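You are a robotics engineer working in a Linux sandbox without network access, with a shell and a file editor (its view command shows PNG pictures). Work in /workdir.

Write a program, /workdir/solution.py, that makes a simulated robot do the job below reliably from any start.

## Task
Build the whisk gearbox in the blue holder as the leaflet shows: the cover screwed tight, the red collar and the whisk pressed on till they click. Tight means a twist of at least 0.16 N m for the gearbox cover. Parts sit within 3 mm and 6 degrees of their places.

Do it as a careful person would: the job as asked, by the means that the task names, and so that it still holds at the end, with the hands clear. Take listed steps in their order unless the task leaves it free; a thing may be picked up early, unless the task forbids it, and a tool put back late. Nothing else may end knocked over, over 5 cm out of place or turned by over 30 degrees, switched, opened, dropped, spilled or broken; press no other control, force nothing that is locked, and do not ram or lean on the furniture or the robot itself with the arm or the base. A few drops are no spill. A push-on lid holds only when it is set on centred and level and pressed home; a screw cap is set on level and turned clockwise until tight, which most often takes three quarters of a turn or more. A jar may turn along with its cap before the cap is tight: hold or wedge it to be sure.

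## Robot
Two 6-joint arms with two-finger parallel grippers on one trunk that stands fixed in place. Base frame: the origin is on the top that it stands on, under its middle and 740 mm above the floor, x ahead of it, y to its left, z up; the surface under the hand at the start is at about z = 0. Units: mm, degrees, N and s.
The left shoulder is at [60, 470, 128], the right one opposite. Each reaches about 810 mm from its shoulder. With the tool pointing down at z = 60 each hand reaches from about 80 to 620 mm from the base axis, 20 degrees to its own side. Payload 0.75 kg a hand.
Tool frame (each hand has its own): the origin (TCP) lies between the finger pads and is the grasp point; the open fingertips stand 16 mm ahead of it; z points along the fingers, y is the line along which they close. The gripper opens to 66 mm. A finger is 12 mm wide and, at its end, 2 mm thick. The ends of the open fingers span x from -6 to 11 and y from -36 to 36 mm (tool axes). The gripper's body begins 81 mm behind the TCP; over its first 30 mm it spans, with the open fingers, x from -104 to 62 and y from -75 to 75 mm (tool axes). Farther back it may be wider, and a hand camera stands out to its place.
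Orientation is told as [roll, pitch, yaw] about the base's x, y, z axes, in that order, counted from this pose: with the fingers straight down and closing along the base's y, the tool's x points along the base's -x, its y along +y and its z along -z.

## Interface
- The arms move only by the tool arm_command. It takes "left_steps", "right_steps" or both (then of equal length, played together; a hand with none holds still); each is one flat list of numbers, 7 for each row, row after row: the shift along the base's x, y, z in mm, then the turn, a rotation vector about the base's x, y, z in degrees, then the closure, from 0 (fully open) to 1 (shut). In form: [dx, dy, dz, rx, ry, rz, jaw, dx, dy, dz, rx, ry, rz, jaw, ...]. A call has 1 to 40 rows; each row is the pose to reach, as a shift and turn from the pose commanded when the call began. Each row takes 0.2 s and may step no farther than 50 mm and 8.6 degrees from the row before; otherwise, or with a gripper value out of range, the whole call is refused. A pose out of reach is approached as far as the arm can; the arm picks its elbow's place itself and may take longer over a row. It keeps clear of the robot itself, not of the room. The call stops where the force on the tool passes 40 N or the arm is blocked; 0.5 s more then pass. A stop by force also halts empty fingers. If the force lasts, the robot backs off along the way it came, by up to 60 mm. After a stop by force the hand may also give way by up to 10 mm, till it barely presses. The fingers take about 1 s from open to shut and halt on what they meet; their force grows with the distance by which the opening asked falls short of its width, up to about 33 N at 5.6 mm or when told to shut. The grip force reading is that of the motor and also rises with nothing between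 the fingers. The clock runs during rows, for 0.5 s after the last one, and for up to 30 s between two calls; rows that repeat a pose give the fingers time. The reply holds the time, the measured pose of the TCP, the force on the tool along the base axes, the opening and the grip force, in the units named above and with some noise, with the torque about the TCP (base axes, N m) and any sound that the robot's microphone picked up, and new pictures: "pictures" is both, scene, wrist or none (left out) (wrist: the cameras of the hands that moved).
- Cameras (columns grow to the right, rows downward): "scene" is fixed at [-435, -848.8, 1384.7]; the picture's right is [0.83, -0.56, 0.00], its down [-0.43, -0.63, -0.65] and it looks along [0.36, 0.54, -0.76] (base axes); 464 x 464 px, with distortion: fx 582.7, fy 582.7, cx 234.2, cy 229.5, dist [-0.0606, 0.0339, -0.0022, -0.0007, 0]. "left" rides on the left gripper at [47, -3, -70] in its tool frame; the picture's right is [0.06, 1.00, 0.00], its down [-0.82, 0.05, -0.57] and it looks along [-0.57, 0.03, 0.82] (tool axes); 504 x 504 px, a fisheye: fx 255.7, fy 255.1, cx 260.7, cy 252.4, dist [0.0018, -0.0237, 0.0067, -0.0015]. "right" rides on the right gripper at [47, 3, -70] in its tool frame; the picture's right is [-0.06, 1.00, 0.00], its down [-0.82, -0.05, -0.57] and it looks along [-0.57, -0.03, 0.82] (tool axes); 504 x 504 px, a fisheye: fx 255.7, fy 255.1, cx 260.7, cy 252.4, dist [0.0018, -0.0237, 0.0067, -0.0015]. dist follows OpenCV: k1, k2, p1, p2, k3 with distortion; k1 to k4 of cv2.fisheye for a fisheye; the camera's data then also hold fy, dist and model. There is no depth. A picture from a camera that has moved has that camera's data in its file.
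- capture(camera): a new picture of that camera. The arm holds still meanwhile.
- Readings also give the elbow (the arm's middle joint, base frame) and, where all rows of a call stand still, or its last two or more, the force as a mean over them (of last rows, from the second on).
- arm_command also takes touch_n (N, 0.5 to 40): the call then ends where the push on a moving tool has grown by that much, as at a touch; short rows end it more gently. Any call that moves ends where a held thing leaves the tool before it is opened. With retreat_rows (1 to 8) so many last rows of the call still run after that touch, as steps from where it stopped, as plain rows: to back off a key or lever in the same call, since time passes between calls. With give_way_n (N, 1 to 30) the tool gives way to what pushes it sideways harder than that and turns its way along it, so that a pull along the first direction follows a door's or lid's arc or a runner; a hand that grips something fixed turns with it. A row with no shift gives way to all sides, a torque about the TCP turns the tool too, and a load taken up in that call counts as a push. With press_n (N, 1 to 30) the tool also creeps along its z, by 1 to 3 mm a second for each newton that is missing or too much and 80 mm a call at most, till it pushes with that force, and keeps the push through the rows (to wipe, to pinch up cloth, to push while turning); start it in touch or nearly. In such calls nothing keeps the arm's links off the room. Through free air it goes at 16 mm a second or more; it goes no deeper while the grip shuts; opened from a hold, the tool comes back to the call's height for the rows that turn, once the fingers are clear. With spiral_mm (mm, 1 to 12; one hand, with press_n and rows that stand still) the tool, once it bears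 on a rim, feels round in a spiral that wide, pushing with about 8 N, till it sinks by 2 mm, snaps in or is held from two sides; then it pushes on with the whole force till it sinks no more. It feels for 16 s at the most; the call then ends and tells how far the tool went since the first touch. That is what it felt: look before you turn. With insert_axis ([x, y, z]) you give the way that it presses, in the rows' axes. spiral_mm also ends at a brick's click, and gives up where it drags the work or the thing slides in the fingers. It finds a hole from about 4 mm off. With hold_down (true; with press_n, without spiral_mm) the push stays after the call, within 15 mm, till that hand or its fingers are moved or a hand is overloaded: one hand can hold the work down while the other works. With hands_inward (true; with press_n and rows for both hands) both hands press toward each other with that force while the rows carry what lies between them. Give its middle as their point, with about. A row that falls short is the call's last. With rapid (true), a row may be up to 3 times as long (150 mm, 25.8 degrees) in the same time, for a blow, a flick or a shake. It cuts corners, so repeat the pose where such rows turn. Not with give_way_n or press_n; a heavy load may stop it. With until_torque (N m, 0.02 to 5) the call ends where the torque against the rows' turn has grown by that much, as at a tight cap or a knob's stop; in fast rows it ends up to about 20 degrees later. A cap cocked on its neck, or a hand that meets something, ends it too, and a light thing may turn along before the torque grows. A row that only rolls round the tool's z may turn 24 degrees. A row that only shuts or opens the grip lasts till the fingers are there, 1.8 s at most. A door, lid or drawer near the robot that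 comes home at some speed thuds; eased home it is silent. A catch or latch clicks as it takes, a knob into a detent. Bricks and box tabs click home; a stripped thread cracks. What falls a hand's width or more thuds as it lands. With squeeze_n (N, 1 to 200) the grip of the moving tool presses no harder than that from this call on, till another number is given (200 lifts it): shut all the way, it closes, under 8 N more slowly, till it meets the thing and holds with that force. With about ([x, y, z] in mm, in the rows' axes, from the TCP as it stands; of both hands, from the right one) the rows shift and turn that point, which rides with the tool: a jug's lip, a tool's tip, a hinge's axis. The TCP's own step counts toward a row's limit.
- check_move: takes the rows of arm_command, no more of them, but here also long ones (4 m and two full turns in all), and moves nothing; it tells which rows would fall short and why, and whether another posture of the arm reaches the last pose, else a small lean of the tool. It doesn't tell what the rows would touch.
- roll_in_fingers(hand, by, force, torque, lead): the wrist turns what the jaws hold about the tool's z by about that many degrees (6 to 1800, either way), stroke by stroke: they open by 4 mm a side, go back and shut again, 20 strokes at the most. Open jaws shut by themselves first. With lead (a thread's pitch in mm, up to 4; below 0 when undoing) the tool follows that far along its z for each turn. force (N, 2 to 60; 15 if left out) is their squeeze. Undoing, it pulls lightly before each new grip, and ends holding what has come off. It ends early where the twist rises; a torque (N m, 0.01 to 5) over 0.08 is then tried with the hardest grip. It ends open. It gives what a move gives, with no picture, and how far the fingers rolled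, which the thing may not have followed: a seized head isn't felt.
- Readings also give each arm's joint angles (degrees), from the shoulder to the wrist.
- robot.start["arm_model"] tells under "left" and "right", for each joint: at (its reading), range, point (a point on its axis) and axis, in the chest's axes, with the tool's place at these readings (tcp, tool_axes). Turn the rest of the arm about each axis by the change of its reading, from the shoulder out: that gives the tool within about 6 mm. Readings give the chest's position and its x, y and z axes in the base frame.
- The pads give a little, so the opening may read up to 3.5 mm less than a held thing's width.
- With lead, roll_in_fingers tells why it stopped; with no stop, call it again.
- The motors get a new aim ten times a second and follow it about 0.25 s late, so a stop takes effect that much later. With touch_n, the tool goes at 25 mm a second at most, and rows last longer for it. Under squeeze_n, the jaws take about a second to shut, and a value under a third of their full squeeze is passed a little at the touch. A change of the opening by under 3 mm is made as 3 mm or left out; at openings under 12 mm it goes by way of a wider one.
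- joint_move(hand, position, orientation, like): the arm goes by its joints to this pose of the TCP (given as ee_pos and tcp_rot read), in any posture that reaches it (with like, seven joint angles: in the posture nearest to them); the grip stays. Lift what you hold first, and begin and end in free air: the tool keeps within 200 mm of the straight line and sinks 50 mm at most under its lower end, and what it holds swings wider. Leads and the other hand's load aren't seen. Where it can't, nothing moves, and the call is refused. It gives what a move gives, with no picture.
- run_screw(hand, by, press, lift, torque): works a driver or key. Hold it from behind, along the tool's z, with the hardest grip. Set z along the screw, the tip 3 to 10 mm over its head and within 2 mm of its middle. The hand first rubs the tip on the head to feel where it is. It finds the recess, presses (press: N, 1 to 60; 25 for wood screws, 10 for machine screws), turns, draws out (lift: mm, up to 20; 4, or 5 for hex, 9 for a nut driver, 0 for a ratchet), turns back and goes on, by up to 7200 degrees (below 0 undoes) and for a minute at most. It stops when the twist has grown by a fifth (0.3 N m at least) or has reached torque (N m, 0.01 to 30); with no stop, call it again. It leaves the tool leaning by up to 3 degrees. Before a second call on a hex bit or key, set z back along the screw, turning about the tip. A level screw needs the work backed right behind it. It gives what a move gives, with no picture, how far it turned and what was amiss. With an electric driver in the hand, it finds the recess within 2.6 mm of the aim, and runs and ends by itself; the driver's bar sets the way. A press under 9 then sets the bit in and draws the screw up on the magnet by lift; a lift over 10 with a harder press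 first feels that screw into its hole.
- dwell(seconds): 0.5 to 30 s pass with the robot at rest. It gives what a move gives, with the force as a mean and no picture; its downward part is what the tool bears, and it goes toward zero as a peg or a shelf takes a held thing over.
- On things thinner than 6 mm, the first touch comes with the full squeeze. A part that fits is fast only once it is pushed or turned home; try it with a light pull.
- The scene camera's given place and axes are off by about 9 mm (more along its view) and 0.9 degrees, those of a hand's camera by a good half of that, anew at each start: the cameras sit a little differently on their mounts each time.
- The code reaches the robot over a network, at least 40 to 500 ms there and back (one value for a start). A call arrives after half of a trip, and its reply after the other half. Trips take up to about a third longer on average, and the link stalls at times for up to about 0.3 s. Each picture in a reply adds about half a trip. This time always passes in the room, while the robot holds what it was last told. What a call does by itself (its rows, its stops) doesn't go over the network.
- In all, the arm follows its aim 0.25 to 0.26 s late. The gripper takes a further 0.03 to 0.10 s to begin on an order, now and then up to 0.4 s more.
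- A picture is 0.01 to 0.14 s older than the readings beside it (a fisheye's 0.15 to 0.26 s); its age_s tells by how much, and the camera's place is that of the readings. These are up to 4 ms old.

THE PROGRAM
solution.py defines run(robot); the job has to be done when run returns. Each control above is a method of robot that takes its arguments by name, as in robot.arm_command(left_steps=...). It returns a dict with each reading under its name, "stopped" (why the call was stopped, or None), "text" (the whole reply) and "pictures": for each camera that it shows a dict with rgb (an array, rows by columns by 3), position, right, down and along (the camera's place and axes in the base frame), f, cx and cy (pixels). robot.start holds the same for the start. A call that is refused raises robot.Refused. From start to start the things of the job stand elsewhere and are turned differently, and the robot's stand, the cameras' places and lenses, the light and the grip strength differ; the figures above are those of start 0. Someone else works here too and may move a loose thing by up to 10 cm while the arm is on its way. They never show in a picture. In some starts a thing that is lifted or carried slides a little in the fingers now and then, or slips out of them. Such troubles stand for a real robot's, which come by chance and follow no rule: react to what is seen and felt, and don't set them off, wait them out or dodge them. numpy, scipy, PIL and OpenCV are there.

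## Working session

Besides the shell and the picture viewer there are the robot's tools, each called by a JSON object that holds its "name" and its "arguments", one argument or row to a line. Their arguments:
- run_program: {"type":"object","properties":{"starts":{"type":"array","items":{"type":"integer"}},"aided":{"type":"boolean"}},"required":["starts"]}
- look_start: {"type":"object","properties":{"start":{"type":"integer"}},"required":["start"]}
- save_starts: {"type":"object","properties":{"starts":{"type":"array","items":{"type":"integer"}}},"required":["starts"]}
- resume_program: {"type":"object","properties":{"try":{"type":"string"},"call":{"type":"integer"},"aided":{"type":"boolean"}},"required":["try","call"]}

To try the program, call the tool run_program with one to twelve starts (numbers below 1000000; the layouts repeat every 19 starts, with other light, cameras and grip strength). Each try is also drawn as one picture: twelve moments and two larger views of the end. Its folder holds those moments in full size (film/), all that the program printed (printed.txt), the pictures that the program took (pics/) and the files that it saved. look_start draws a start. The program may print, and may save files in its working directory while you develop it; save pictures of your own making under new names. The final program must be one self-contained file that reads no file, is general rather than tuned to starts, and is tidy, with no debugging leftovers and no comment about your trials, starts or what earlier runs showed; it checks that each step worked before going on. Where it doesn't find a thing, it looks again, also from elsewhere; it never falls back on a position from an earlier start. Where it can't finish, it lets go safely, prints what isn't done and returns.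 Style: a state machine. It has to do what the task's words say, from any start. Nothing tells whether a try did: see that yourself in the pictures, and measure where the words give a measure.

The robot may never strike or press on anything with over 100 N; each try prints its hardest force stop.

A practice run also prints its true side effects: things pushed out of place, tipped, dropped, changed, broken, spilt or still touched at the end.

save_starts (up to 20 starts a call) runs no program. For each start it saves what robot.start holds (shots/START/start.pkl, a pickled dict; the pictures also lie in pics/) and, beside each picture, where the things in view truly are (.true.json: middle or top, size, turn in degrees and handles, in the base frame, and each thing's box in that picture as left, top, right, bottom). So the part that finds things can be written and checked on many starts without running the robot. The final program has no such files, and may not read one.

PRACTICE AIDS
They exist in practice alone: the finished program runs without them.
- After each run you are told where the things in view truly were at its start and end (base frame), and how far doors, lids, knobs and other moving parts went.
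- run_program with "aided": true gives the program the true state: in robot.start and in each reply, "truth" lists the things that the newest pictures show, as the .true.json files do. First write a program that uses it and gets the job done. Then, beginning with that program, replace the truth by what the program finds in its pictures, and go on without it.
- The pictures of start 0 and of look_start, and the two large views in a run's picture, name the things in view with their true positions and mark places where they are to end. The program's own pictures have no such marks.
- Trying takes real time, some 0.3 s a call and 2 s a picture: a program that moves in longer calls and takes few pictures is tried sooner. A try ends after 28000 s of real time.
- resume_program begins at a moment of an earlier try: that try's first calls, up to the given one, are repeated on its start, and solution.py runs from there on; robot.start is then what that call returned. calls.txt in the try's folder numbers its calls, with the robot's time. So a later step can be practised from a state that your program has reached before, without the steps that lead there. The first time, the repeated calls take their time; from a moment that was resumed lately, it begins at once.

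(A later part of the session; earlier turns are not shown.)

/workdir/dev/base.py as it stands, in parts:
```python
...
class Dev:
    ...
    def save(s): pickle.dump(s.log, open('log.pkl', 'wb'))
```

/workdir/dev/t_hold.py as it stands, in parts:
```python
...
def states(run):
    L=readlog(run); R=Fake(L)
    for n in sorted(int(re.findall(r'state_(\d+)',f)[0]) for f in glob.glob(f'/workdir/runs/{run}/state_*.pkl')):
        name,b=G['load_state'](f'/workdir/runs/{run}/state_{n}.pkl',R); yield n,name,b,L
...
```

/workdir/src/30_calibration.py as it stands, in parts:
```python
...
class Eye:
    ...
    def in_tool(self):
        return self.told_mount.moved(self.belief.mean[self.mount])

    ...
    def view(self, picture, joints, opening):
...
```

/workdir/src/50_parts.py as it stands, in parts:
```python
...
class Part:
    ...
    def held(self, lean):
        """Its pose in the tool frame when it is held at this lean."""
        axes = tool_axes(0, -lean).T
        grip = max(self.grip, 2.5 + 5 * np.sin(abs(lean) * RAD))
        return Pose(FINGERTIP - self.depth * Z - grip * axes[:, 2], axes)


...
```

```bash
cd /workdir; cat src/45_map.py src/50_parts.py
```

```text
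# ---------------------------------------------------------------- the bench from above

def ramp(values, low, high):
    return np.clip((values - low) / (high - low), 0, 1)


def grain(rgb):
    """The products of an image's slopes down and across, scaled to reach 1 on any clear edge."""
    down, across = (cv2.Sobel(np.log(rgb + 30), cv2.CV_32F, k, 1 - k) for k in (0, 1))
    products = np.stack([dot(down, down), dot(down, across), dot(across, across)], -1)
    return products / (products[..., :1] + products[..., 2:] + 0.3)


def grain_weights(tangents):
    """Weights for grain that reward an edge along these tangents, given down and across, and punish one athwart."""
    down, across = np.moveaxis(unit(tangents), -1, 0)
    return np.stack([across ** 2 - down ** 2 / 2, -3 * down * across, down ** 2 - across ** 2 / 2], -1)


class Map:
    """Views laid onto a level plane; each cell comes from the view that shows it best."""

    def __init__(self, views, height, cell):
        self.cell, self.grain = cell, None
        self.points = np.stack(np.meshgrid(np.arange(-120, 600, cell), np.arange(-560, 560, cell), [height],
                                           indexing='ij'), -1)[:, :, 0]
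        self.rgb, self.sharpness = np.zeros(self.points.shape, np.float32), np.zeros(self.points.shape[:2])
        for view in views:
            pixels = view.project(self.points)
            sharpness = view.is_clear(pixels) * (view.pose.p[2] - height) / length(self.points - view.pose.p) ** 2
            better = sharpness > np.maximum(self.sharpness, 1 / 1400)
            self.rgb[better], self.sharpness[better] = view.colours(pixels)[better], sharpness[better]
        self.seen = (self.sharpness > 0).astype(np.float32)
        shade, bare = tint(self.rgb), ramp(greenness(self.rgb), 0.15, 0.6)
        blue = ramp(shade[..., 2] - shade[..., 0], 0.25, 0.45) * (1 - bare)
        self.kinds = {'bare': bare, 'taken': 1 - bare, 'blue': blue, 'dark': ramp(self.rgb.max(-1), 135, 105),
                      'pale': ramp(self.rgb.min(-1), 80, 120) * (1 - bare - blue)}

    def offsets(self, half):
        """The offsets of the cells in a square about its middle."""
        steps = np.arange(-(half // self.cell), half // self.cell + 1) * self.cell
        return np.stack(np.meshgrid(steps, steps, [0.0], indexing='ij'), -1)[:, :, 0]

    def mean(self, image, region, least=0.8):
        """The image's mean over the region about each cell; the unseen counts as 0 where less than least is seen."""
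        kernel = (region / region.sum()).astype(np.float32)
        total, seen = (cv2.filter2D((layer * self.seen).astype(np.float32), -1, kernel, borderType=cv2.BORDER_CONSTANT)
                       for layer in (image, 1.0))
        return total / np.maximum(seen, least)

    def along(self, edges):
        """How much of these edges shows, either way round, about each cell."""
        if self.grain is None:
            self.grain = grain(self.rgb) * cv2.erode(self.seen, np.ones((5, 5)))[..., None]
        cells = np.round(edges.points[:, :2] / self.cell).astype(int)
        half = np.abs(cells).max()
        kernel = np.zeros((2 * half + 1, 2 * half + 1, 3), np.float32)
        np.add.at(kernel, tuple((cells + half).T), grain_weights(edges.tangents[:, :2]) / len(edges))
        return sum(cv2.filter2D(self.grain[..., k], -1, kernel[..., k], borderType=cv2.BORDER_CONSTANT) for k in range(3))

    def peaks(self, score, count, apart):
        """The cells with the highest scores, each at least so far from a higher one."""
        score, cells = score.copy(), []
        for _ in range(count):
            cells.append(np.unravel_index(score.argmax(), score.shape))
            cv2.circle(score, tuple(map(int, cells[-1][::-1])), int(apart / self.cell), -1, -1)
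        return [self.points[cell] for cell in cells]

    def match(self, looks, yaws, least=0.8):
        """Where something that looks like this stands, and how well it agrees."""
        offsets, scores = self.offsets(1.2 * max(length(box[1:3]) for box in looks)), []
        for yaw in yaws:
            local, painted = offsets @ turn(yaw * Z), np.full(offsets.shape[:2], -1)
            for index, (_, half_x, half_y, *shift) in enumerate(looks):
                painted[(np.abs(local[..., 0] - sum(shift)) < half_x) & (np.abs(local[..., 1]) < half_y)] = index
            shares = [self.mean(self.kinds[box[0]], painted == index, least) for index, box in enumerate(looks) if box[0]]
            scores.append(np.prod(np.maximum(shares, 0), 0) ** (1 / len(shares)))
        turned, row, column = np.unravel_index(np.argmax(scores), np.shape(scores))
        return Pose(self.points[row, column], turn(yaws[turned] * Z)).at_height(0), scores[turned][row, column]
# ---------------------------------------------------------------- parts

def silhouette(eye, centre, radius, low, high, colour, count=12):
    """The two sides of an upright cylinder, as seen from the eye."""
    spread = np.arccos(min(1.0, radius / length((eye - centre)[:2]))) / RAD
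    feet = {side: centre + radius * towards(heading(eye - centre) + side * spread) for side in (1, -1)}
    return Edges.join(*(Edges.line(*(foot + np.outer([low, high][::side], Z)), colour, count, 1) for side, foot in feet.items()))


class Shape:
    """A round part with its foot at z = 0.

    drums: radius and top of its stacked cylinders; face: inner and outer radius, height and shade of its main face;
    rings: circles that show all round; holes: the same, till something stands in them;
    rims: circles that show only where the wall below them is hidden; feet: the same, where the wall above them shows;
    rough: circles too ragged to measure by; walls: radius, bottom, top and colour of sides that show against the bench.
    """

    def __init__(self, drums, face, rings=(), holes=(), rims=(), feet=(), rough=(), walls=(), blur=0.6):
        self.drums, self.face, self.walls, self.blur = drums, face, walls, blur
        self.rings, self.holes, self.rims, self.feet, self.rough = ([Edges.circle(*circle) for circle in group]
                                                                    for group in (rings, holes, rims, feet, rough))
        self.radius, self.height = max(radius for radius, _ in drums), drums[-1][1]

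    def filled(self):
        """The shape as it shows in the build."""
        other = copy.copy(self)
        other.holes = []
        return other

    def groups(self, pose, eye, rough):
        """The edges that show from the eye, feature by feature."""
        eye = pose.inverse()(eye)
        groups = self.rings + self.holes + [rim[rim.wall_seen(eye) < 0.03] for rim in self.rims]
        groups += [foot[foot.wall_seen(eye) > 0.03] for foot in self.feet]
        groups += self.rough if rough or not groups else []
        for radius, low, high, colour in self.walls:
            groups += [silhouette(eye, np.zeros(3), radius, low, high, colour)] * bool(length(eye[:2]) > 2 * radius)
        for radius, top in self.drums:
            groups = [edges[(length(edges.points[:, :2]) < radius + 0.5)
                            | ~behind_cylinder(edges.points, eye, np.zeros(3), radius + 1, top)] for edges in groups]
        return [edges.placed(pose) for edges in groups if len(edges)]

    def hull(self, pose):
        feet = [0.0] + [top for _, top in self.drums]
        return pose(np.vstack([Edges.circle(radius + 1, z, ANY, 16).points
                               for (radius, top), foot in zip(self.drums, feet) for z in (foot, top)]))

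    def obstacles(self, pose):
        return [Obstacle(pose, pose.p[2] + top, radius=radius) for radius, top in self.drums]

    def likeness(self, rgb):
        """How like the main face these colours are, from 0 to 1."""
        red, green, blue = np.moveaxis(np.log(rgb + 8), -1, 0)
        shade = np.array(self.face[3])
        spread = 0.13 + 0.3 * length(shade[:2])
        return np.exp(-0.5 * (((red - green - shade[0]) ** 2 + (blue - green - shade[1]) ** 2) / spread ** 2
                              + ((green - shade[2]) / 0.45) ** 2))

    def candidates(self, views, heights, obstacles):
        """Poses in which the part may stand, going by its main face alone."""
        inner, outer, height, _ = self.face
        above = Map(views, height + 3, 1.5 if outer < 20 else 2.5)
        radius = length(above.offsets(outer))
        score = above.mean(self.likeness(above.rgb), (radius >= inner) & (radius <= outer - 0.6))
        score *= above.along(Edges.circle(outer, 0, ANY))
        poses = [Pose([*place[:2], heights(place)]) for place in above.peaks(score, 24, outer)]
        return [pose for pose in poses if clearances(self.hull(pose + 4 * Z), obstacles).min() > -4.5][:8]

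    def presence(self, view, pose):
        """How well the part's edges and colour show at this pose, from 0 to 1."""
        inner, outer, height, _ = self.face
        pixels = view.project(pose(Edges.circle((inner + outer) / 2, height, ANY, 24).points))
        likeness = np.sort(self.likeness(view.colours(pixels[None])[0]) * view.is_clear(pixels))[8:].mean()
        shares = [view.contrast(edges, np.zeros((1, 3)))[0] for edges in self.groups(pose, view.pose.p, True)]
        return float(np.sqrt(likeness) * np.prod(np.maximum(shares, 0.02)) ** (1 / len(shares)))

    def locate(self, view, pose, spans, frame=None):
        """Finds the part near the pose; gives its pose and the share of its edges that fit.

        spans: how far it may be shifted along the frame's axes and, if there are six, turned about them.
        It is searched for along the first two, and then measured along all.
        """
        frame = frame or Pose(pose.p)
        grids = np.meshgrid(*(0.5 * np.arange(-int(2 * span), int(2 * span) + 1) for span in spans[:2]))
        offsets = np.stack([grid.ravel() for grid in grids], 1) @ frame.R.T[:2]
        offset = offsets[sum(view.contrast(edges, offsets) for edges in self.groups(pose, view.pose.p, True)).argmax()]
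        pose, frame, view = pose + offset, frame + offset, view.blurred(self.blur)
        local, stiffness, change = frame.inverse() @ pose, np.diag(np.minimum(spans, 3.0) ** -2), np.zeros(6)
        for reach in (4, 3, 2, 2):
            edges = view.visible(Edges.join(*self.groups(pose, view.pose.p, False)))
            if len(edges) < 10:
                return pose, 0.0
            distance, slope, found = view.match(edges, reach, 4)
            slope = np.c_[slope @ frame.R, np.cross(edges.points - frame.p, slope) @ frame.R * RAD][:, :len(spans)]
            weight = edge_weights(distance, found, reach)
            change[:len(spans)] += np.linalg.solve(stiffness + slope.T @ (slope * weight[:, None]),
                                                   slope.T @ (weight * distance) - stiffness @ change[:len(spans)])
            pose = frame @ Pose(change[:3], turn(change[3:])) @ local
        return pose, float((found & (np.abs(distance) < 0.8)).mean())


def pin_heading(view, pose, span):
    """The heading of one of the deck's three pins, within span degrees of the pose's x."""
    eye, angles, scores = pose.inverse()(view.pose.p), np.arange(-span, span, 0.5), []
    for angle in angles:
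        outline = []
        for pin in Holder.PINS @ turn(angle * Z).T:
            foot = Edges.circle(1.9, 16, -BRIGHT, 12, pin)
            outline += [foot[foot.wall_seen(eye) > 0], silhouette(eye, pin, 1.9, 15.5, 24, -BRIGHT)]
        scores.append(view.contrast(Edges.join(*outline).placed(pose), np.zeros((1, 3)))[0])
    return angles[np.convolve(scores, np.hanning(9), 'same').argmax()]


LEANS = {lean: (lean / (10 if lean > 0 else 13)) ** 2 for lean in (0, 12, -12, 24, -24, 38, -38)}


class Part:
    """What is known beforehand of one kind of part.

    width, grip: where the fingertips take it, as its width there and the height above its foot;
    meet, seat, release: the height of its foot where it first meets the build, where it is home and where it is let go;
    leans: the angles between its axis and the fingers at which it can be held, each with its cost;
    depth: how far the fingertips pass the grip.
    """

    def __init__(self, name, shape, width, grip, meet, seat, release=None, leans=LEANS, depth=0):
        self.name, self.shape, self.width, self.grip, self.meet, self.seat = name, shape, width, grip, meet, seat
        self.release, self.leans, self.depth = release or seat, leans, depth

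    def held(self, lean):
        """Its pose in the tool frame when it is held at this lean."""
        axes = tool_axes(0, -lean).T
        grip = max(self.grip, 2.5 + 5 * np.sin(abs(lean) * RAD))
        return Pose(FINGERTIP - self.depth * Z - grip * axes[:, 2], axes)


PINION = Part('brass pinion', Shape(
    [(2.5, 9), (6.3, 18)], (0, 5.7, 18, (0.2, -0.55, 5.1)),
    rings=[(5.7, 18, RED + BRIGHT)], blur=1.8), 12, 13, 36, 27, release=32)
WHITE_PLANET = Part('white planet gear', Shape(
    [(7.6, 9)], (2.8, 6.8, 9, (0, 0.03, 5.5)),
    holes=[(2.05, 9, -BRIGHT, 24)], rough=[(6.9, 9, BRIGHT + RED)]), 13, 2.5, 46, 36)
BELL = Part('yellow bell gear', Shape(
    [(22.5, 12), (6.3, 26)], (9, 22.5, 12, (0.1, -0.6, 5.35)),
    rims=[(22.5, 12, -BLUE, 72)]), 45, 5.5, 46, 36)
DECK = Part('pin deck', Shape(
    [(25.6, 16)], (9, 25.6, 16, (0, 0.04, 5.2)),
    holes=[(6.8, 16, -BRIGHT, 36)], rims=[(25.6, 16, ANY, 72)]), 51, 7, 52, 36)
BLACK_PLANET = Part('black planet gear', Shape(
    [(7.6, 9)], (2.8, 6.8, 9, (-0.08, 0.15, 4.25)),
    rims=[(6.9, 9, -BRIGHT)], feet=[(6.9, 0, -BRIGHT)], blur=1.8), 13, 2.5, 62, 52)
SPINDLE = Part('spindle gear', Shape(
    [(22.5, 12), (4.9, 40)], (9, 22.5, 12, (0, 0.04, 5.45)),
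    rings=[(3.0, 40, -BRIGHT, 24)], rims=[(22.5, 12, ANY, 72)], walls=[(4.9, 14, 38, -BRIGHT)]), 45, 4.5, 62, 53)
BUSH = Part('brass bush', Shape(
    [(7.7, 9)], (5.2, 7.7, 9, (0.08, -0.38, 5.15)),
    rings=[(7.7, 9, BRIGHT - BLUE)], holes=[(5.2, 9, BLUE - BRIGHT, 32)]), 15, 2.5, 93, 65)
BEARING = Part('spindle bearing', Shape(
    [(11.7, 8)], (5.5, 11.2, 8, (-0.02, 0.05, 4.7)),
    rings=[(10.2, 8, -BRIGHT), (7.2, 8, BRIGHT, 36)], holes=[(5.3, 8, -BRIGHT, 32)]), 23, 2.5, 93, 74)
COVER = Part('gearbox cover', Shape(
    [(28.5, 42), (23, 51), (15, 59), (10.5, 68)], (0, 28.5, 42, (0.02, 0.03, 4.1)),
    holes=[(5.2, 68, -3 * BRIGHT, 36)], rims=[(28.5, 42, -BRIGHT, 72)]), 57, 33, 52, 32)
COLLAR = Part('nose collar', Shape(
    [(14.6, 10.5)], (6.5, 14.6, 10.5, (0.95, 0.08, 4.5)),
    rings=[(5.8, 10.5, -RED, 36)], rims=[(14.6, 10.2, RED)], walls=[(14.6, 0, 8.5, RED)]), 29, 3, 94, 87)
```

```bash
cd /workdir; cat src/55_whisk.py src/60_bench.py; cat dev/hook.py dev/trace.py dev/y1.py dev/replay.py dev/load.py dev/ed.py dev/t_hold.py
```

```text
class Whisk(Shape):
    """The whisk; its z runs from the tip of the shank to the top of the balloon."""

    SIDES = ((2.4, 1, 11, 8), (5.0, 11, 16, 4), (6.85, 17, 48, 14))
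    STEPS = ((1.9, 0, 5), (5.0, 11, 9), (6.4, 16, 11), (4.2, 55, 7))
    PROFILE = np.array([[0, 11, 11, 16, 16, 55, 55, 75, 95, 105, 114, 123, 131, 137, 139],
                        [2.4, 2.4, 5.0, 5.0, 6.85, 6.85, 4, 9.5, 17.5, 20.5, 21.5, 19.5, 14.5, 7, 1]])
    HANDLE_TOP, BALANCE, LENGTH = 55.0, 65.0, 139.0

    def __init__(self):
        super().__init__([(6.85, self.HANDLE_TOP), (21.5, self.LENGTH)], None)
        along = np.arange(60, 136, 4.0)
        wires = np.array([self.radii(along)[:, None] * towards(angle) + along[:, None] * Z for angle in range(0, 360, 36)])
        self.wires = Edges(wires.reshape(-1, 3), unit(np.gradient(wires, axis=1)).reshape(-1, 3), ANY)

    def radii(self, along):
        return np.interp(along, *self.PROFILE)

    def hull(self, pose):
        return pose(np.vstack([Edges.circle(radius + 1, z, ANY, 8).points for z, radius in self.PROFILE.T]))

    def obstacles(self, pose):
        along = np.arange(0, 132, 6.0)
        return [Obstacle(Pose(point), point[2] + radius, radius=radius + 1)
                for point, radius in zip(pose(np.outer(along, Z)), self.radii(along + 3))]

    def lying(self, place, direction, heights):
        """The pose in which it rests with its balance point over the place; heights gives what lies below."""
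        along = np.arange(0.5, self.LENGTH, 1.0)
        under = heights(place * (1 - Z) + np.outer(along - self.BALANCE, towards(direction))) + self.radii(along)
        rises = np.arange(-14, 14.1, 0.25)
        balance = (under - np.outer(np.sin(rises * RAD), along - self.BALANCE)).max(1)
        axes = turn(direction * Z) @ turn((90 - rises[balance.argmin()]) * Y)
        return Pose([place[0], place[1], balance.min()], axes) + -self.BALANCE * axes[:, 2]

    def groups(self, pose, eye, rough):
        """The sides of the shank, the neck and the handle, and the steps at their ends."""
        eye = pose.inverse()(eye)
        groups = [silhouette(eye, np.zeros(3), radius, low, high, ANY, count) for radius, low, high, count in self.SIDES]
        for radius, z, count in self.STEPS:
            angles = heading(eye) + np.linspace(-55, 55, count)
            groups.append(Edges(radius * towards(angles) + z * Z, towards(angles + 90), ANY))
        return [edges.placed(pose) for edges in groups]

    def candidates(self, views, heights, obstacles):
        """Poses in which it may lie, going by the run of its wires."""
        above, directions = Map(views, 20, 2.0), np.arange(0, 360, 8)
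        for obstacle in obstacles:
            above.seen *= obstacle.distances(above.points * [1, 1, 0]) > 4
        wires = self.wires[self.wires.points[:, 0] > -1]
        scores = np.array([above.along(wires.placed(self.lying(np.zeros(3), direction, lambda points: 0)))
                           for direction in directions])
        poses = []
        for place in above.peaks(scores.max(0), 4, 25):
            direction = directions[scores[:, (above.points == place).all(-1)].argmax()]
            poses += [self.lying(place, direction, heights), self.lying(place + 80 * towards(direction), direction + 180, heights)]
        return poses

    def climb(self, views, pose, heights, step):
        """The lying pose near this one in which it shows best."""
        def rate(guess):
            return sum(self.presence(view, self.lying(guess, guess[2], heights)) for view in views)

        best = np.r_[pose(self.BALANCE * Z)[:2], heading(pose.R[:, 2])]
        score = rate(best)
        while step > 0.4:
            along, across = towards([best[2], best[2] + 90])
            ways = np.array([2 * along, across, Z - 0.8 * across, Z + 0.5 * across])
            guesses = best + step * np.vstack([ways, -ways])
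            scores = [rate(guess) for guess in guesses]
            if max(scores) > score + 1e-3:
                best, score = guesses[np.argmax(scores)], max(scores)
            else:
                step /= 2
        return self.lying(best, best[2], heights)

    def presence(self, view, pose):
        """How well the wires and the handle show at this pose, from 0 to 1."""
        if not hasattr(view, 'grain'):
            view.grain = view.showing(cv2.GaussianBlur(grain(view.smooth), (0, 0), 1.2))
        shares = []
        for edges in (self.wires.placed(pose), Edges.join(*self.groups(pose, view.pose.p, True)[:3])):
            pixels = view.project(edges.points)
            clear = view.is_clear(pixels)
            tangents = (view.project(edges.points + 0.05 * edges.tangents) - pixels)[:, ::-1]
            shares.append(dot(view.grain.colours(pixels[None])[0], grain_weights(tangents)) @ clear / max(clear.sum(), 0.6 * len(clear)))
        axis = view.project(pose(np.outer(np.arange(2, self.HANDLE_TOP, 3), Z)))
        return 0.6 * shares[0] + 0.4 * shares[1] - 0.3 * greenness(view.colours(axis[None])).mean()


WHISK = Part('wire whisk', Whisk(), 13.5, 28, 93, 82, leans={54: 0.5, 62: 0.0, 70: 0.5, 78: 2.0}, depth=4.5)

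# The leaflet's steps: each part, and the pin that it goes on if it does not go on the axis.
STEPS = [(PINION, None), (WHITE_PLANET, 0), (WHITE_PLANET, 1), (WHITE_PLANET, 2), (BELL, None), (DECK, None),
         (BLACK_PLANET, 0), (BLACK_PLANET, 1), (BLACK_PLANET, 2), (SPINDLE, None), (BUSH, None), (BEARING, None),
         (COVER, None), (COLLAR, None), (WHISK, None)]
CARRIERS = {BLACK_PLANET: DECK, BUSH: SPINDLE, BEARING: SPINDLE, COLLAR: COVER, WHISK: COLLAR}
PARTS = list(dict.fromkeys(part for part, _ in STEPS))
class Thing:
    """A part and where it is."""

    def __init__(self, part, pose):
        self.part, self.pose = part, pose


class Built:
    """A part in the holder; local is its pose in the holder's frame, and fast tells that it needs no more work."""

    def __init__(self, part, holder, local):
        self.part, self.holder, self.local = part, holder, local
        self.fast = part not in (COVER, COLLAR, WHISK)

    @property
    def pose(self):
        return self.holder.pose @ self.local


def is_upright(pose):
    return pose.R[2, 2] > 0.9


class Bench:
    """What is known of the things on the bench."""

    def __init__(self):
        self.belief = Belief()
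        self.holder = Holder(self.belief)
        self.block = Box(self.belief, 'whisk block', (22, 70), 18, 18, RED + BRIGHT,
                         [('bare', 44, 92), (None, 30, 80), ('pale', 17, 63)])
        self.boxes = [self.block] + [
            Box(self.belief, name, (110, 116), 17, 4, colour, [('bare', 140, 146), (None, 120, 126), (kind, 104, 110)])
            for name, kind, colour in (('blue tray', 'blue', BLUE), ('white tray', 'pale', RED + BRIGHT))]
        self.robot = [Obstacle(Pose([-10, 0, 0]), 600, radius=55)]
        self.robot += [Obstacle(Pose([60, side * 470, 0]), top, radius=radius) for side in (1, -1)
                       for radius, top in ((105, 30), (85, 190))]
        self.leaflet = []
        self.loose, self.built, self.refuted = [], [], []

    def learn(self, view, afresh, load):
        """Calibrates the view's arm by the fixtures that show in it; afresh, they are sought all over it."""
        fixtures, sighted = [self.holder] + self.boxes, {}
        if afresh:
            above = Map([view], 18, 3.0)
            for fixture in fixtures:
                pose, score = above.match(fixture.looks, np.arange(-44, 45, 4))
                if score > 0.84:
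                    sighted[fixture] = pose
        hints = {fixture: view.project(pose(fixture.rim.points)) for fixture, pose in sighted.items()}
        for box in self.boxes:
            self.belief.loosen(box.slot, [0.2, 0.2, 0.05])
        near = [fixture for fixture, pose in sighted.items() if length(pose.p - fixture.pose.p) < 70]
        view.eye.learn(view, [fixture for fixture in fixtures if fixture.known], {key: hints[key] for key in near}, load)
        for fixture, pose in sighted.items():
            if fixture not in view.matched and (fixture in self.boxes or not fixture.known):
                before, known, matched = self.belief.saved(), fixture.known, view.matched
                fixture.put(pose)
                view.eye.learn(view, [fixture], {fixture: hints[fixture]}, load)
                if view.matched.get(fixture, (0, 0))[1] < 25:
                    self.belief.restore(before)
                    fixture.known = known
                view.matched.update(matched)

    def heights(self, points):
        """The height of what lies under these points, loose things left out."""
        heights = np.zeros(np.shape(points)[:-1])
        for fixture in self.boxes + [self.holder]:
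            if fixture is self.holder:
                heights[(np.abs(fixture.pose.inverse()(points)[..., :2]) < fixture.PLATE).all(-1)] = fixture.PLATE_TOP
            heights[fixture.covers(points)] = fixture.top
            heights[fixture.covers(points, -6)] = fixture.floor
        return heights

    def obstacles(self, *but):
        """Everything known to stand on the bench, but for these things and fixtures."""
        obstacles = self.robot + self.leaflet
        for fixture in [self.holder] + self.boxes:
            obstacles += fixture.obstacles() if fixture.known and fixture not in but else []
        for thing in self.loose + self.built:
            obstacles += thing.part.shape.obstacles(thing.pose) if thing not in but else []
            if thing.part is DECK and thing in self.built:
                obstacles += [Obstacle(Pose(pin), BLACK_PLANET.meet, radius=2) for pin in thing.pose(Holder.PINS)]
        return obstacles

    def find_leaflet(self, views):
        """The leaflet is what leans back behind a long straight foot."""
        above = Map(views, 0, 3.0)
        above.seen *= above.points[..., 0] > self.holder.pose.p[0] + 60
        pose, score = above.match([('bare', 8, 205, -14), ('taken', 25, 205, 28)], np.arange(-30, 31, 2), 0.3)
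        self.leaflet = [Obstacle(pose + 100 * pose.R[:, 0], 270, (105, 225), lean=0.6)] if score > 0.6 else []

    def sightings(self, part, views):
        """Poses in which a part of this kind shows in the views, each with how well it shows."""
        shape, found = part.shape, []
        poses = shape.candidates(views, self.heights, self.obstacles(self.block) if part is WHISK else self.obstacles())
        if part is WHISK and self.block.known:
            poses += [Pose(self.block.pose([0, y, 7])) for y in (-42.5, 42.5)]
        for pose in poses:
            hull = shape.hull(pose)
            showing = [view for view in views if view.is_clear(view.project(hull)).mean() > 0.7]
            blur = {view: length(pose.p - view.pose.p) ** 2 / view.pose.p[2] for view in showing}
            showing = [view for view in sorted(showing, key=blur.get)[:3] if blur[view] < 1.7 * min(blur.values())]
            if part is not WHISK:
                fits = [shape.locate(view, pose, (5, 5, 0.1))[0] for view in showing]
            else:
                fits = [pose if is_upright(pose) else shape.climb(showing[:2], pose, self.heights, 4)] * len(showing)
            scores = sorted(shape.presence(view, fit) for view, fit in zip(showing, fits))[-2:]
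            if scores and not any(old.part is part and length(old.pose.p - fits[0].p) < 8 for old in self.refuted):
                like_screw = part is WHITE_PLANET and length(self.holder.pose(Holder.SCREWS) - fits[0].p).min() < 7
                found.append((np.mean(scores) * (0.4 if like_screw else 1), Thing(part, fits[0])))
        return found

    def find(self, wanted, views):
        """Seeks the wanted parts in the views, in place of those of their kinds that were known."""
        self.loose, wanted = [thing for thing in self.loose if thing.part not in wanted], list(wanted)
        for kinds in ([part for part in PARTS if part is not WHISK], [WHISK]):
            found = [pair for part in kinds if part in wanted for pair in self.sightings(part, views)]
            self.last_found = found
            for score, thing in sorted(found, key=lambda pair: -pair[0]):
                apart = thing.part is WHISK or all(
                    length((thing.pose.p - other.pose.p)[:2]) > thing.part.shape.radius + other.part.shape.radius - 4
                    for other in self.loose if other.part is not WHISK)
                if score > 0.3 and thing.part in wanted and apart:
                    wanted.remove(thing.part)
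                    thing.score = score
                    self.loose.append(thing)

    def measure_built(self, thing, view, span):
        """Measures where a built part sits, and tells how well it shows there."""
        later = self.built[self.built.index(thing) + 1:]
        shape, view = thing.part.shape.filled(), view.without(*(other.part.shape.hull(other.pose) for other in later))
        pose = shape.locate(view, thing.pose, (span, span, 1 if thing.part is COLLAR else 0.1))[0]
        if thing.part is DECK:
            pose = spun(pose, pin_heading(view, pose, 4 * span))
        thing.local = self.holder.pose.inverse() @ pose
        return shape.presence(view, pose)

    def add_built(self, part, pose):
        self.built.append(Built(part, self.holder, self.holder.pose.inverse() @ pose))
        aside = length(self.built[-1].local.p[:2])
        self.holder.built += [(aside + radius, part.seat + top) for radius, top in getattr(part.shape, 'drums', [])]

# ================= development hooks
import sys, os, pickle, glob, json, traceback
np.set_printoptions(precision=1, suppress=True, linewidth=200)
OUT = open('out.txt', 'w', buffering=1)
def note(*a): print(*a, file=OUT)
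class Logged:
    def __init__(s, robot):
        s.r = robot; s.start = robot.start; s.Refused = robot.Refused; s.n = 0; s.f = open('log.pkl', 'wb'); s.truth = {}; s.last = robot.start
        s.dump(('start', {}, robot.start))
    def dump(s, x): pickle.dump(x, s.f); s.f.flush()
    def __getattr__(s, name):
        fn = getattr(s.r, name)
        def call(**k):
            try: o = fn(**k)
            except s.Refused as e:
                s.n += 1; s.dump((name, k, {'refused': str(e)})); note('REFUSED', name, e); raise
            s.n += 1; s.dump((name, k, o))
            if 'clock' in o and 'left_ee_pos' in o: s.last = o
            if o.get('truth'): s.truth = o['truth']
            return o
        return call
def start_number(): return int(os.path.basename(os.getcwd()).split('start')[1].split('_')[0])
def layout_truth():
    T = {}
    for f in sorted(glob.glob(f'/workdir/shots/{start_number() % 19}/pics/*.true.json')):
        for t in json.load(open(f))['things']:
            if all(length(np.array(t['centre']) - u['centre']) > 5 for u in T.get(t['name'], [])): T.setdefault(t['name'], []).append(t)
    return T
import time, types
def _key(o): return '%.2f_%.1f_%.1f' % (o['clock'], o['left_ee_pos'][0], o['right_ee_pos'][0])
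class _P(pickle.Pickler):
    def persistent_id(s, o):
        if isinstance(o, Logged): return ('robot',)
        if isinstance(o, Part): return ('part', PARTS.index(o))
        if isinstance(o, type) and globals().get(o.__name__) is o: return ('class', o.__name__)
        if isinstance(o, types.MethodType) and isinstance(o.__self__, Build): return ('method', o.__name__)
class _U(pickle.Unpickler):
    def persistent_load(s, k):
        return s.robot if k[0] == 'robot' else PARTS[k[1]] if k[0] == 'part' else globals()[k[1]] if k[0] == 'class' else k[1]
def load_state(path, robot):
    u = _U(open(path, 'rb')); u.robot = robot; return u.load()
def said(a): return ' | '.join(l for l in a.reply['text'].split('\n') if not l.startswith(('left_', 'right_', 'chest', 'right joints allow', 'left joints', 'right joints', 'clock', 'truth')))[:300]
def truth_of(robot, name, near):
    c = [t for t in robot.truth if t['name'] == name]
    if not c: return None
    return min(c, key=lambda t: length(np.array(t['centre'][:2]) - near[:2]))
def tell(b, robot, name):
    a = b.arm; s = f'{robot.n:4d} t{robot.last["clock"]:6.1f} {name:10s}'
    if a is None or len(b.bench.built) >= len(STEPS) and name != 'release' or name in ('next_step', 'screw'): return name == 'next_step' or note(s)
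    part = b.bench.built[-1].part if name in ('release', 'reach_cover', 'reach_collar', 'press_collar') and b.bench.built else b.part
    s += f' {part.name[:12]:12s} {a.side[0]} op{a.opening:5.1f} F{a.reading("force")}'
    if name in ('approach', 'grasp') and b.thing is not None:
        s += f' at{b.thing.pose.p} lean{np.degrees(np.arccos(-a.tool.R[2, 2])):.0f}'
        if name == 'grasp' and b.held is not None: s += f' held{b.held.p}'
    if name in ('carry', 'aim', 'land', 'lift_again', 'press'):
        s += f' miss{b.miss()} held{b.held.p} tilt{np.degrees(np.arccos((a.tool @ b.held).R[2, 2])):.1f}'
    if name == 'release' and b.bench.built: s += f' local{b.bench.built[-1].local.p}'
    s += ' ' + ' '.join(f'{k}{getattr(b, k):.2f}' for k in ('fit', 'presence') if hasattr(b, k))
    for k in ('fit', 'presence'): b.__dict__.pop(k, None)
    t = truth_of(robot, part.name, a.tool.p) if robot.truth else None
    if t: s += f' TRUE{t["centre"]} z{t["foot_top_z"]} tilt{t["tilt"]} yaw{t["yaw"]}'
    note(s, said(a) if name in ('land', 'press', 'screw') else '')
def run(robot):
    robot = Logged(robot); os.makedirs('/tmp/states', exist_ok=True)
    if robot.start['clock'] > 0:
        off = lambda f: np.abs((np.array(os.path.basename(f)[:-4].split('_'), float) - np.array(_key(robot.start).split('_'), float)) * [10, 1, 1]).sum()
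        path = min(glob.glob('/tmp/states/*.pkl'), key=off); assert off(path) < 1.5, 'no state saved here'
        name, b = load_state(path, robot); state = getattr(b, name)
    else:
        b = Build(robot); state = b.survey
    b = globals().get('on_start', lambda b: b)(b)
    while state:
        name = state.__name__
        for path in (f'/tmp/states/{_key(robot.last)}.pkl', f'state_{robot.n}.pkl'):
            if robot.n and not os.path.exists(path):
                with open(path, 'wb') as f: _P(f).dump((name, b))
        t0 = time.process_time()
        try:
            state = state(); tell(b, robot, name)
        except Trouble as trouble:
            note(robot.n, 'TROUBLE in', name, trouble)
            try: state = b.recover(trouble)
            except Exception: note(traceback.format_exc()); return
        except Exception: note(traceback.format_exc()); return
        if time.process_time() - t0 > 8: note('     cpu', round(time.process_time() - t0))
        if globals().get('stop_at', lambda b, s: False)(b, state): return note('stopped as planned', robot.n)
_follow = Arm.follow
def _traced_follow(self, poses, **k):
    _follow(self, poses, **k); self.last_error = poses[-1].gap(self.tool)
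    with open('moves.txt', 'a') as f: print(self.robot.n, self.side[0], len(poses), 'goal', poses[-1].p, 'err', self.last_error, 'F', self.reading('force'), 'op', self.opening, file=f)
Arm.follow = _traced_follow
def T(b, name): 
    t = truth_of(b.robot, name, b.bench.holder.pose.p)
    return t and (t['centre'], t['foot_top_z'], t['yaw'], t['tilt'])
def report(b):
    a = b.arm; keep = a.reply
    note('   ', b.robot.n, 'tip', b.bench.holder.pose.inverse()(a.tool(FINGERTIP)), 'lean %.1f' % np.degrees(np.arccos(-a.tool.R[2, 2])), 'turned', round(getattr(b, 'turned', 0)), 'op', a.opening, 'F', a.reading('force'), 'M', a.reading('wrist_torque').tolist(), said(a),
         T(b, b.bench.built[-1].part.name if not b.bench.built[-1].fast else b.part.name))
Build.report = report
def on_start(b):
    for t in b.bench.built: t.__dict__.setdefault('fast', True)
    if b.bench.built[-1].part is COLLAR and b.bench.built[-1].fast: b.bench.built[-1].local.p[2] = 86
    return b
from load import *
import load, io, contextlib
G=load.__dict__
class Done(BaseException): pass
class Fake:
    class Refused(Exception): pass
    def __init__(s,L,i=0,stop=None): s.L=L; s.start=L[0][2]; s.n=i; s.stop=stop or len(L)-1; s.truth={}; s.last=L[i][2]
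    def __getattr__(s,name):
        if name.startswith('__'): raise AttributeError(name)
        def call(**k):
            s.n+=1
            if s.n>s.stop: raise Done()
            n,_,o=s.L[s.n]
            if n!=name: print('diverged at',s.n,n,name); raise Done()
            if 'refused' in o: raise s.Refused(o['refused'])
            if o.get('truth'): s.truth=o['truth']
            if 'left_ee_pos' in o: s.last=o
            return o
        return call
os.makedirs('/tmp/rp',exist_ok=True); _c=os.getcwd(); os.chdir('/tmp/rp')
for _f in ('hook','trace'): exec(compile(open(f'/workdir/dev/{_f}.py').read(),_f,'exec'),G)
os.chdir(_c); G['note']=print; np.set_printoptions(precision=1)
VIEWS={}
_look=Arm.look
def _spy(self,*a,**k):
    v=_look(self,*a,**k); VIEWS[self.robot.n]=v; return v
Arm.look=_spy
def restore(run,n,stop=None):
    "the Build at call n of the run, on a fake robot; and its next state"
    R=Fake(readlog(run),n,stop); name,b=G['load_state'](f'/workdir/runs/{run}/state_{n}.pkl',R); return b,getattr(b,name)
def play(run,n,stop=None,states=99,quiet=False):
    b,state=restore(run,n,stop)
    try:
        for _ in range(states):
            name=state.__name__; state=state()
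            if not quiet: G['tell'](b,b.robot,name)
            if not state: break
    except Done: pass
    except Trouble as t: print('trouble',t)
    return b
def zoom(v,p,half=60,sc=4,pts=(),flip=True):
    im=draw(v,pts,sc=sc,r=14); c=np.clip(v.project(np.asarray(p,float)).astype(int),half,504-half)
    im=im[(c[1]-half)*sc:(c[1]+half)*sc,(c[0]-half)*sc:(c[0]+half)*sc]; return np.ascontiguousarray(im[::-1,::-1] if flip else im)
import glob,sys,pickle,os,json
sys.path.insert(0,'/workdir/dev')
for _f in sorted(glob.glob('/workdir/src/*.py')): exec(compile(open(_f).read(),_f,'exec'),globals())
from sheet import sheet
np.set_printoptions(precision=2,suppress=True,linewidth=200)
def u8(a): return np.clip(a,0,255).astype(np.uint8)
def draw(v,P,col=(255,255,0),sc=1,im=None,r=12):
    im=cv2.resize(u8(v.rgb),None,fx=sc,fy=sc,interpolation=cv2.INTER_CUBIC) if im is None else im
    if len(P):
        for u in v.project(np.asarray(P,float)): cv2.circle(im,tuple(int(k) for k in np.round(((u+.5)*sc-.5)*16)),r,col,-1,cv2.LINE_AA,4)
    return im
def rect(v,c,u,w,half,res,step=5,gamma=1):
    "rectified picture of the plane through c with axes u (right), w (up)"
    g=np.arange(-half,half,res); B,A=np.meshgrid(-g,g,indexing='ij')
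    uv=v.project(np.array(c,float)+A[...,None]*u+B[...,None]*w).astype(np.float32)
    im=cv2.remap(u8(v.rgb),uv[...,0],uv[...,1],cv2.INTER_CUBIC); im=(255*(im/255.)**gamma).astype(np.uint8)
    if step:
        for x in np.arange(-(half//step)*step,half-res,step):
            k=int(round((x+half)/res)); col=(0,255,255) if x else (255,0,0); im[k,::6]=col; im[::6,k]=col
    return im
def readlog(run):
    f=open(f'/workdir/runs/{run}/log.pkl','rb'); L=[]
    while True:
        try: L.append(pickle.load(f))
        except EOFError: return L
def told(s,h): return Pose(s[h+'_ee_pos'],tool_axes(*s[h+'_tcp_rot'][::-1]))
def joints_of(C,s,h): 
    q=np.array(s[h+'_joint angles'])[Chain.JOINTS]; e=C.solve(told(s,h),q); return q if e is None else e
def torques(C,s,h,q):
    p,P,A=C.links(q); return np.cross(A,(p.p-P)/1000)@np.array(s[h+'_force'])+A@np.array(s[h+'_wrist_torque'])
def sub(p,*pairs):
    p='/workdir/'+p; s=open(p).read()
    for a,b in pairs:
        assert s.count(a)==1,(p,s.count(a),a); s=s.replace(a,b)
    open(p,'w').write(s)
import sys; sys.path.insert(0,'/workdir/dev')
from replay import *
import glob,re
def states(run):
    L=readlog(run); R=Fake(L)
    for n in sorted(int(re.findall(r'state_(\d+)',f)[0]) for f in glob.glob(f'/workdir/runs/{run}/state_*.pkl')):
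        name,b=G['load_state'](f'/workdir/runs/{run}/state_{n}.pkl',R); yield n,name,b,L
if __name__=='__main__':
  for run in sys.argv[2:]:
    for n,name,b,L in states(run):
        if len(b.bench.built)>=len(STEPS) or sys.argv[1] not in b.part.name or name not in('carry','aim','lift_again','release'): continue
        a=b.arm; pic=(L[n][2].get('pictures') or {}).get(a.side)
        if pic is None: continue
        v=a.eye.view(pic,a.joints,a.opening)
        if name=='carry': ref=b.held
        b.held=ref; b.measure_hold(v,0.3); print(run,n,name,np.round(b.held.p-ref.p*[1,0,1],2).tolist(),round(b.fit,2))
```

```bash
cd /workdir; ls runs/028_start0 | head -60; cat runs/028_start0/out.txt | cut -c1-330; ls v | tail -20
```

```text
calls.txt
film
film.png
log.pkl
moves.txt
out.txt
pics
printed.txt
solution.py
state_11.pkl
state_14.pkl
state_15.pkl
state_16.pkl
state_19.pkl
state_20.pkl
state_21.pkl
state_24.pkl
state_25.pkl
state_26.pkl
state_28.pkl
state_29.pkl
state_30.pkl
state_36.pkl
state_38.pkl
state_4.pkl
state_7.pkl
   4 t 742.4 approach   wire whisk   r op 31.4 F[-10.5 -13.6  -1. ] at[330.8 -64.6  27.2] lean15 fit0.61 presence0.46 TRUE[388.0, -29.0, 23.0] z[-8.0, 55.0] tilt94 yaw-51.0 
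   7 t 748.7 grasp      wire whisk   r op 12.5 F[ 9.5 11.8 -0.2] at[330.8 -64.5  27. ] lean15 held[31.4 -0.1 16.5] fit0.65 presence0.44 TRUE[389.0, -33.0, 24.0] z[-8.0, 55.0] tilt94 yaw-54.0 
  11 t 759.7 carry      wire whisk   r op 12.5 F[0.9 0.7 4.1] miss[ 0.5 -0.2 16.1] held[31.4 -0.1 16.5] tilt0.4  TRUE[251.0, 11.0, 180.0] z[109.0, 250.0] tilt2 yaw-104.0 
  14 t 764.1 aim        wire whisk   r op 12.5 F[-1.5 -6.5  3.1] miss[0.2 0.2 2.6] held[31.1 -0.2 16.8] tilt0.1 fit0.77 TRUE[250.0, 10.0, 165.0] z[95.0, 236.0] tilt3 yaw-104.0 
  15 t 766.1 land       wire whisk   r op 12.5 F[-0.3 -0.9  8.6] miss[ 0.1  2.  -0.7] held[31.1 -0.2 16.8] tilt0.9  TRUE[249.0, 11.0, 162.0] z[92.0, 233.0] tilt2 yaw-105.0 
  16 t 768.1 lift_again wire whisk   r op 12.5 F[ 0.3  0.9 -7.6] miss[ 0.9  0.3 17.6] held[31.1 -0.2 16.8] tilt0.4  TRUE[251.0, 10.0, 180.0] z[109.0, 251.0] tilt2 yaw-105.0 
  19 t 772.4 aim        wire whisk   r op 12.5 F[ 0.   1.3 -0.3] miss[-0.5 -0.5  1. ] held[30.8 -0.4 17.4] tilt0.5 fit0.80 TRUE[250.0, 10.0, 164.0] z[93.0, 235.0] tilt4 yaw-105.0 
  20 t 774.4 land       wire whisk   r op 12.5 F[0.1 0.2 6.3] miss[ 0.7  0.9 -0.8] held[30.8 -0.4 17.4] tilt0.8  TRUE[250.0, 10.0, 162.0] z[91.0, 233.0] tilt3 yaw-104.0 
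  21 t 776.4 lift_again wire whisk   r op 12.5 F[ 1.   0.6 -7.5] miss[ 1.   0.8 17.6] held[30.8 -0.4 17.4] tilt0.7  TRUE[251.0, 10.0, 180.0] z[110.0, 251.0] tilt3 yaw-105.0 
  24 t 780.8 aim        wire whisk   r op 12.5 F[-2.3 -4.9  1.4] miss[-0.2  0.1  3.1] held[30.7 -0.4 17.8] tiltnan fit0.73 TRUE[250.0, 10.0, 165.0] z[94.0, 237.0] tilt4 yaw-105.0 
  25 t 783.0 land       wire whisk   r op 12.5 F[-0.6 -0.7  8. ] miss[ 0.8  1.  -0.6] held[30.7 -0.4 17.8] tilt0.8  TRUE[250.0, 10.0, 162.0] z[91.0, 233.0] tilt3 yaw-104.0 
  26 t 785.1 lift_again wire whisk   r op 12.5 F[ 0.8  0.  -7.1] miss[ 0.5  0.2 17. ] held[30.7 -0.4 17.8] tilt0.4  TRUE[250.0, 10.0, 179.0] z[108.0, 250.0] tilt3 yaw-105.0 
  28 t 788.3 aim        wire whisk   r op 12.5 F[-0.4 -0.6  4.4] miss[-0.5 -0.4  2.7] held[30.8 -0.1 17.3] tilt0.1 fit0.75 TRUE[249.0, 10.0, 166.0] z[95.0, 237.0] tilt3 yaw-104.0 
  29 t 790.3 land       wire whisk   r op 12.5 F[-0.3 -1.1  8. ] miss[ 0.6  1.  -1. ] held[30.8 -0.1 17.3] tilt0.9  TRUE[250.0, 10.0, 162.0] z[92.0, 233.0] tilt2 yaw-104.0 
  30 t 792.3 lift_again wire whisk   r op 12.5 F[ 0.7  0.  -7. ] miss[ 0.2  0.3 15.9] held[30.8 -0.1 17.3] tilt0.4  TRUE[249.0, 10.0, 179.0] z[108.0, 250.0] tilt3 yaw-105.0 
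  36 t 799.8 aim        wire whisk   r op 12.5 F[ 0.  -1.8  3.4] miss[ 0.6 -0.5  1.1] held[32.4  0.  14. ] tilt0.1 fit0.65 TRUE[251.0, 10.0, 165.0] z[95.0, 235.0] tilt1 yaw-105.0 
  38 t 804.3 land       wire whisk   r op 12.5 F[-0.8 -3.2  9.7] miss[ 0.9  1.6 -7.4] held[32.4  0.  14. ] tilt1.2  TRUE[250.0, 11.0, 157.0] z[87.0, 227.0] tilt1 yaw-105.0 
    39 tip [  1.8   3.8 113.2] lean 79.3 turned 1095 op 12.5 F [2.5 8.  2.1] M [0.11, 0.02, -0.06]  ([249.0, 9.0, 157.0], [87.0, 227.0], -104.0, 0)
    40 tip [  3.2   5.8 111.1] lean 79.6 turned 1095 op 12.5 F [-0.2 -2.6 12.1] M [0.28, -0.26, -0.02]  ([251.0, 12.0, 155.0], [85.0, 225.0], -105.0, 1)
    41 tip [  2.1   3.2 111.2] lean 79.1 turned 1095 op 12.5 F [ 2.4  6.9 10.4] M [-0.02, 0.08, 0.08]  ([249.0, 8.0, 155.0], [86.0, 225.0], -105.0, 0)
    42 tip [  2.9   5.1 106. ] lean 79.2 turned 1095 op 12.5 F [-0.4  2.  19. ] M [0.15, -0.06, -0.08]  ([250.0, 10.0, 155.0], [85.0, 225.0], -105.0, 1)
    43 tip [  1.3   1.4 105.8] lean 78.5 turned 1095 op 12.5 F [ 2.8  8.  14.9] M [0.15, -0.07, 0.05]  ([248.0, 5.0, 155.0], [84.0, 226.0], -106.0, 3)
    44 tip [  2.4   3.5 100.6] lean 78.3 turned 1095 op 12.5 F [-0.2  0.5 24.3] M [0.23, -0.07, -0.04]  ([248.0, 7.0, 154.0], [84.0, 225.0], -105.0, 3)
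REFUSED arm_command row 1 steps farther than a row can; nothing moved
Traceback (most recent call last):
  File "solution.py", line 1751, in run
    state = state(); tell(b, robot, name)
  File "solution.py", line 1546, in press_whisk
    self.press(self.hand_at(WHISK.seat))
    ~~~~~~~~~~^^^^^^^^^^^^^^^^^^^^^^^^^^
  File "solution.py", line 1650, in press
    arm.follow([goal] * 9, look=True, contact=True, push=push)
    ~~~~~~~~~~^^^^^^^^^^^^^^^^^^^^^^^^^^^^^^^^^^^^^^^^^^^^^^^^
  File "solution.py", line 1761, in _traced_follow
    _follow(self, poses, **k); self.last_error = poses[-1].gap(self.tool)
    ~~~~~~~^^^^^^^^^^^^^^^^^^
  File "solution.py", line 717, in follow
    self.read(self.robot.arm_command(**self.steps(rows), pictures='wrist' if look else 'none', **options))
              ~~~~~~~~~~~~~~~~~~~~~~^^^^^^^^^^^^^^^^^^^^^^^^^^^^^^^^^^^^^^^^^^^^^^^^^^^^^^^^^^^^^^^^^^^^^
  File "solution.py", line 1684, in call
    try: o = fn(**k)
             ~~^^^^^
Refused: row 1 steps farther than a row can; nothing moved

a.png
a0.png
a6.png
b.png
m_left_0.png
m_left_12.png
m_left_18.png
m_left_6.png
m_right_0.png
m_right_12.png
m_right_18.png
m_right_6.png
m_scene_0.png
m_scene_12.png
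m_scene_18.png
m_scene_6.png
s.png
```

```bash
cd /workdir; cat > /tmp/a.py <<'E'
import sys; sys.path.insert(0,'/workdir/dev')
from t_hold import *
ims=[]
for n,name,b,L in states('028_start0'):
    if n in (7,14,38):
        a=b.arm; pic=(L[n][2].get('pictures') or {}).get(a.side)
        if pic is None: print(n,'nopic'); continue
        v=a.eye.view(pic,a.joints,a.opening)
        ims.append(cv2.resize(u8(v.rgb),None,fx=1.5,fy=1.5,interpolation=cv2.INTER_CUBIC))
        print(n,name,b.held.p, b.held.R[:,2], a.eye.in_tool().p)
from PIL import Image
Image.fromarray(np.hstack(ims)).save('v/a.png')
E
python /tmp/a.py
```

```text
7 carry [31.4 -0.1 16.5] [-1.   0.  -0.2] [ 49.2   8.1 -73. ]
14 nopic
38 press_whisk [32.4  0.  14. ] [-1.   0.  -0.2] [ 49.2   8.  -73. ]
```

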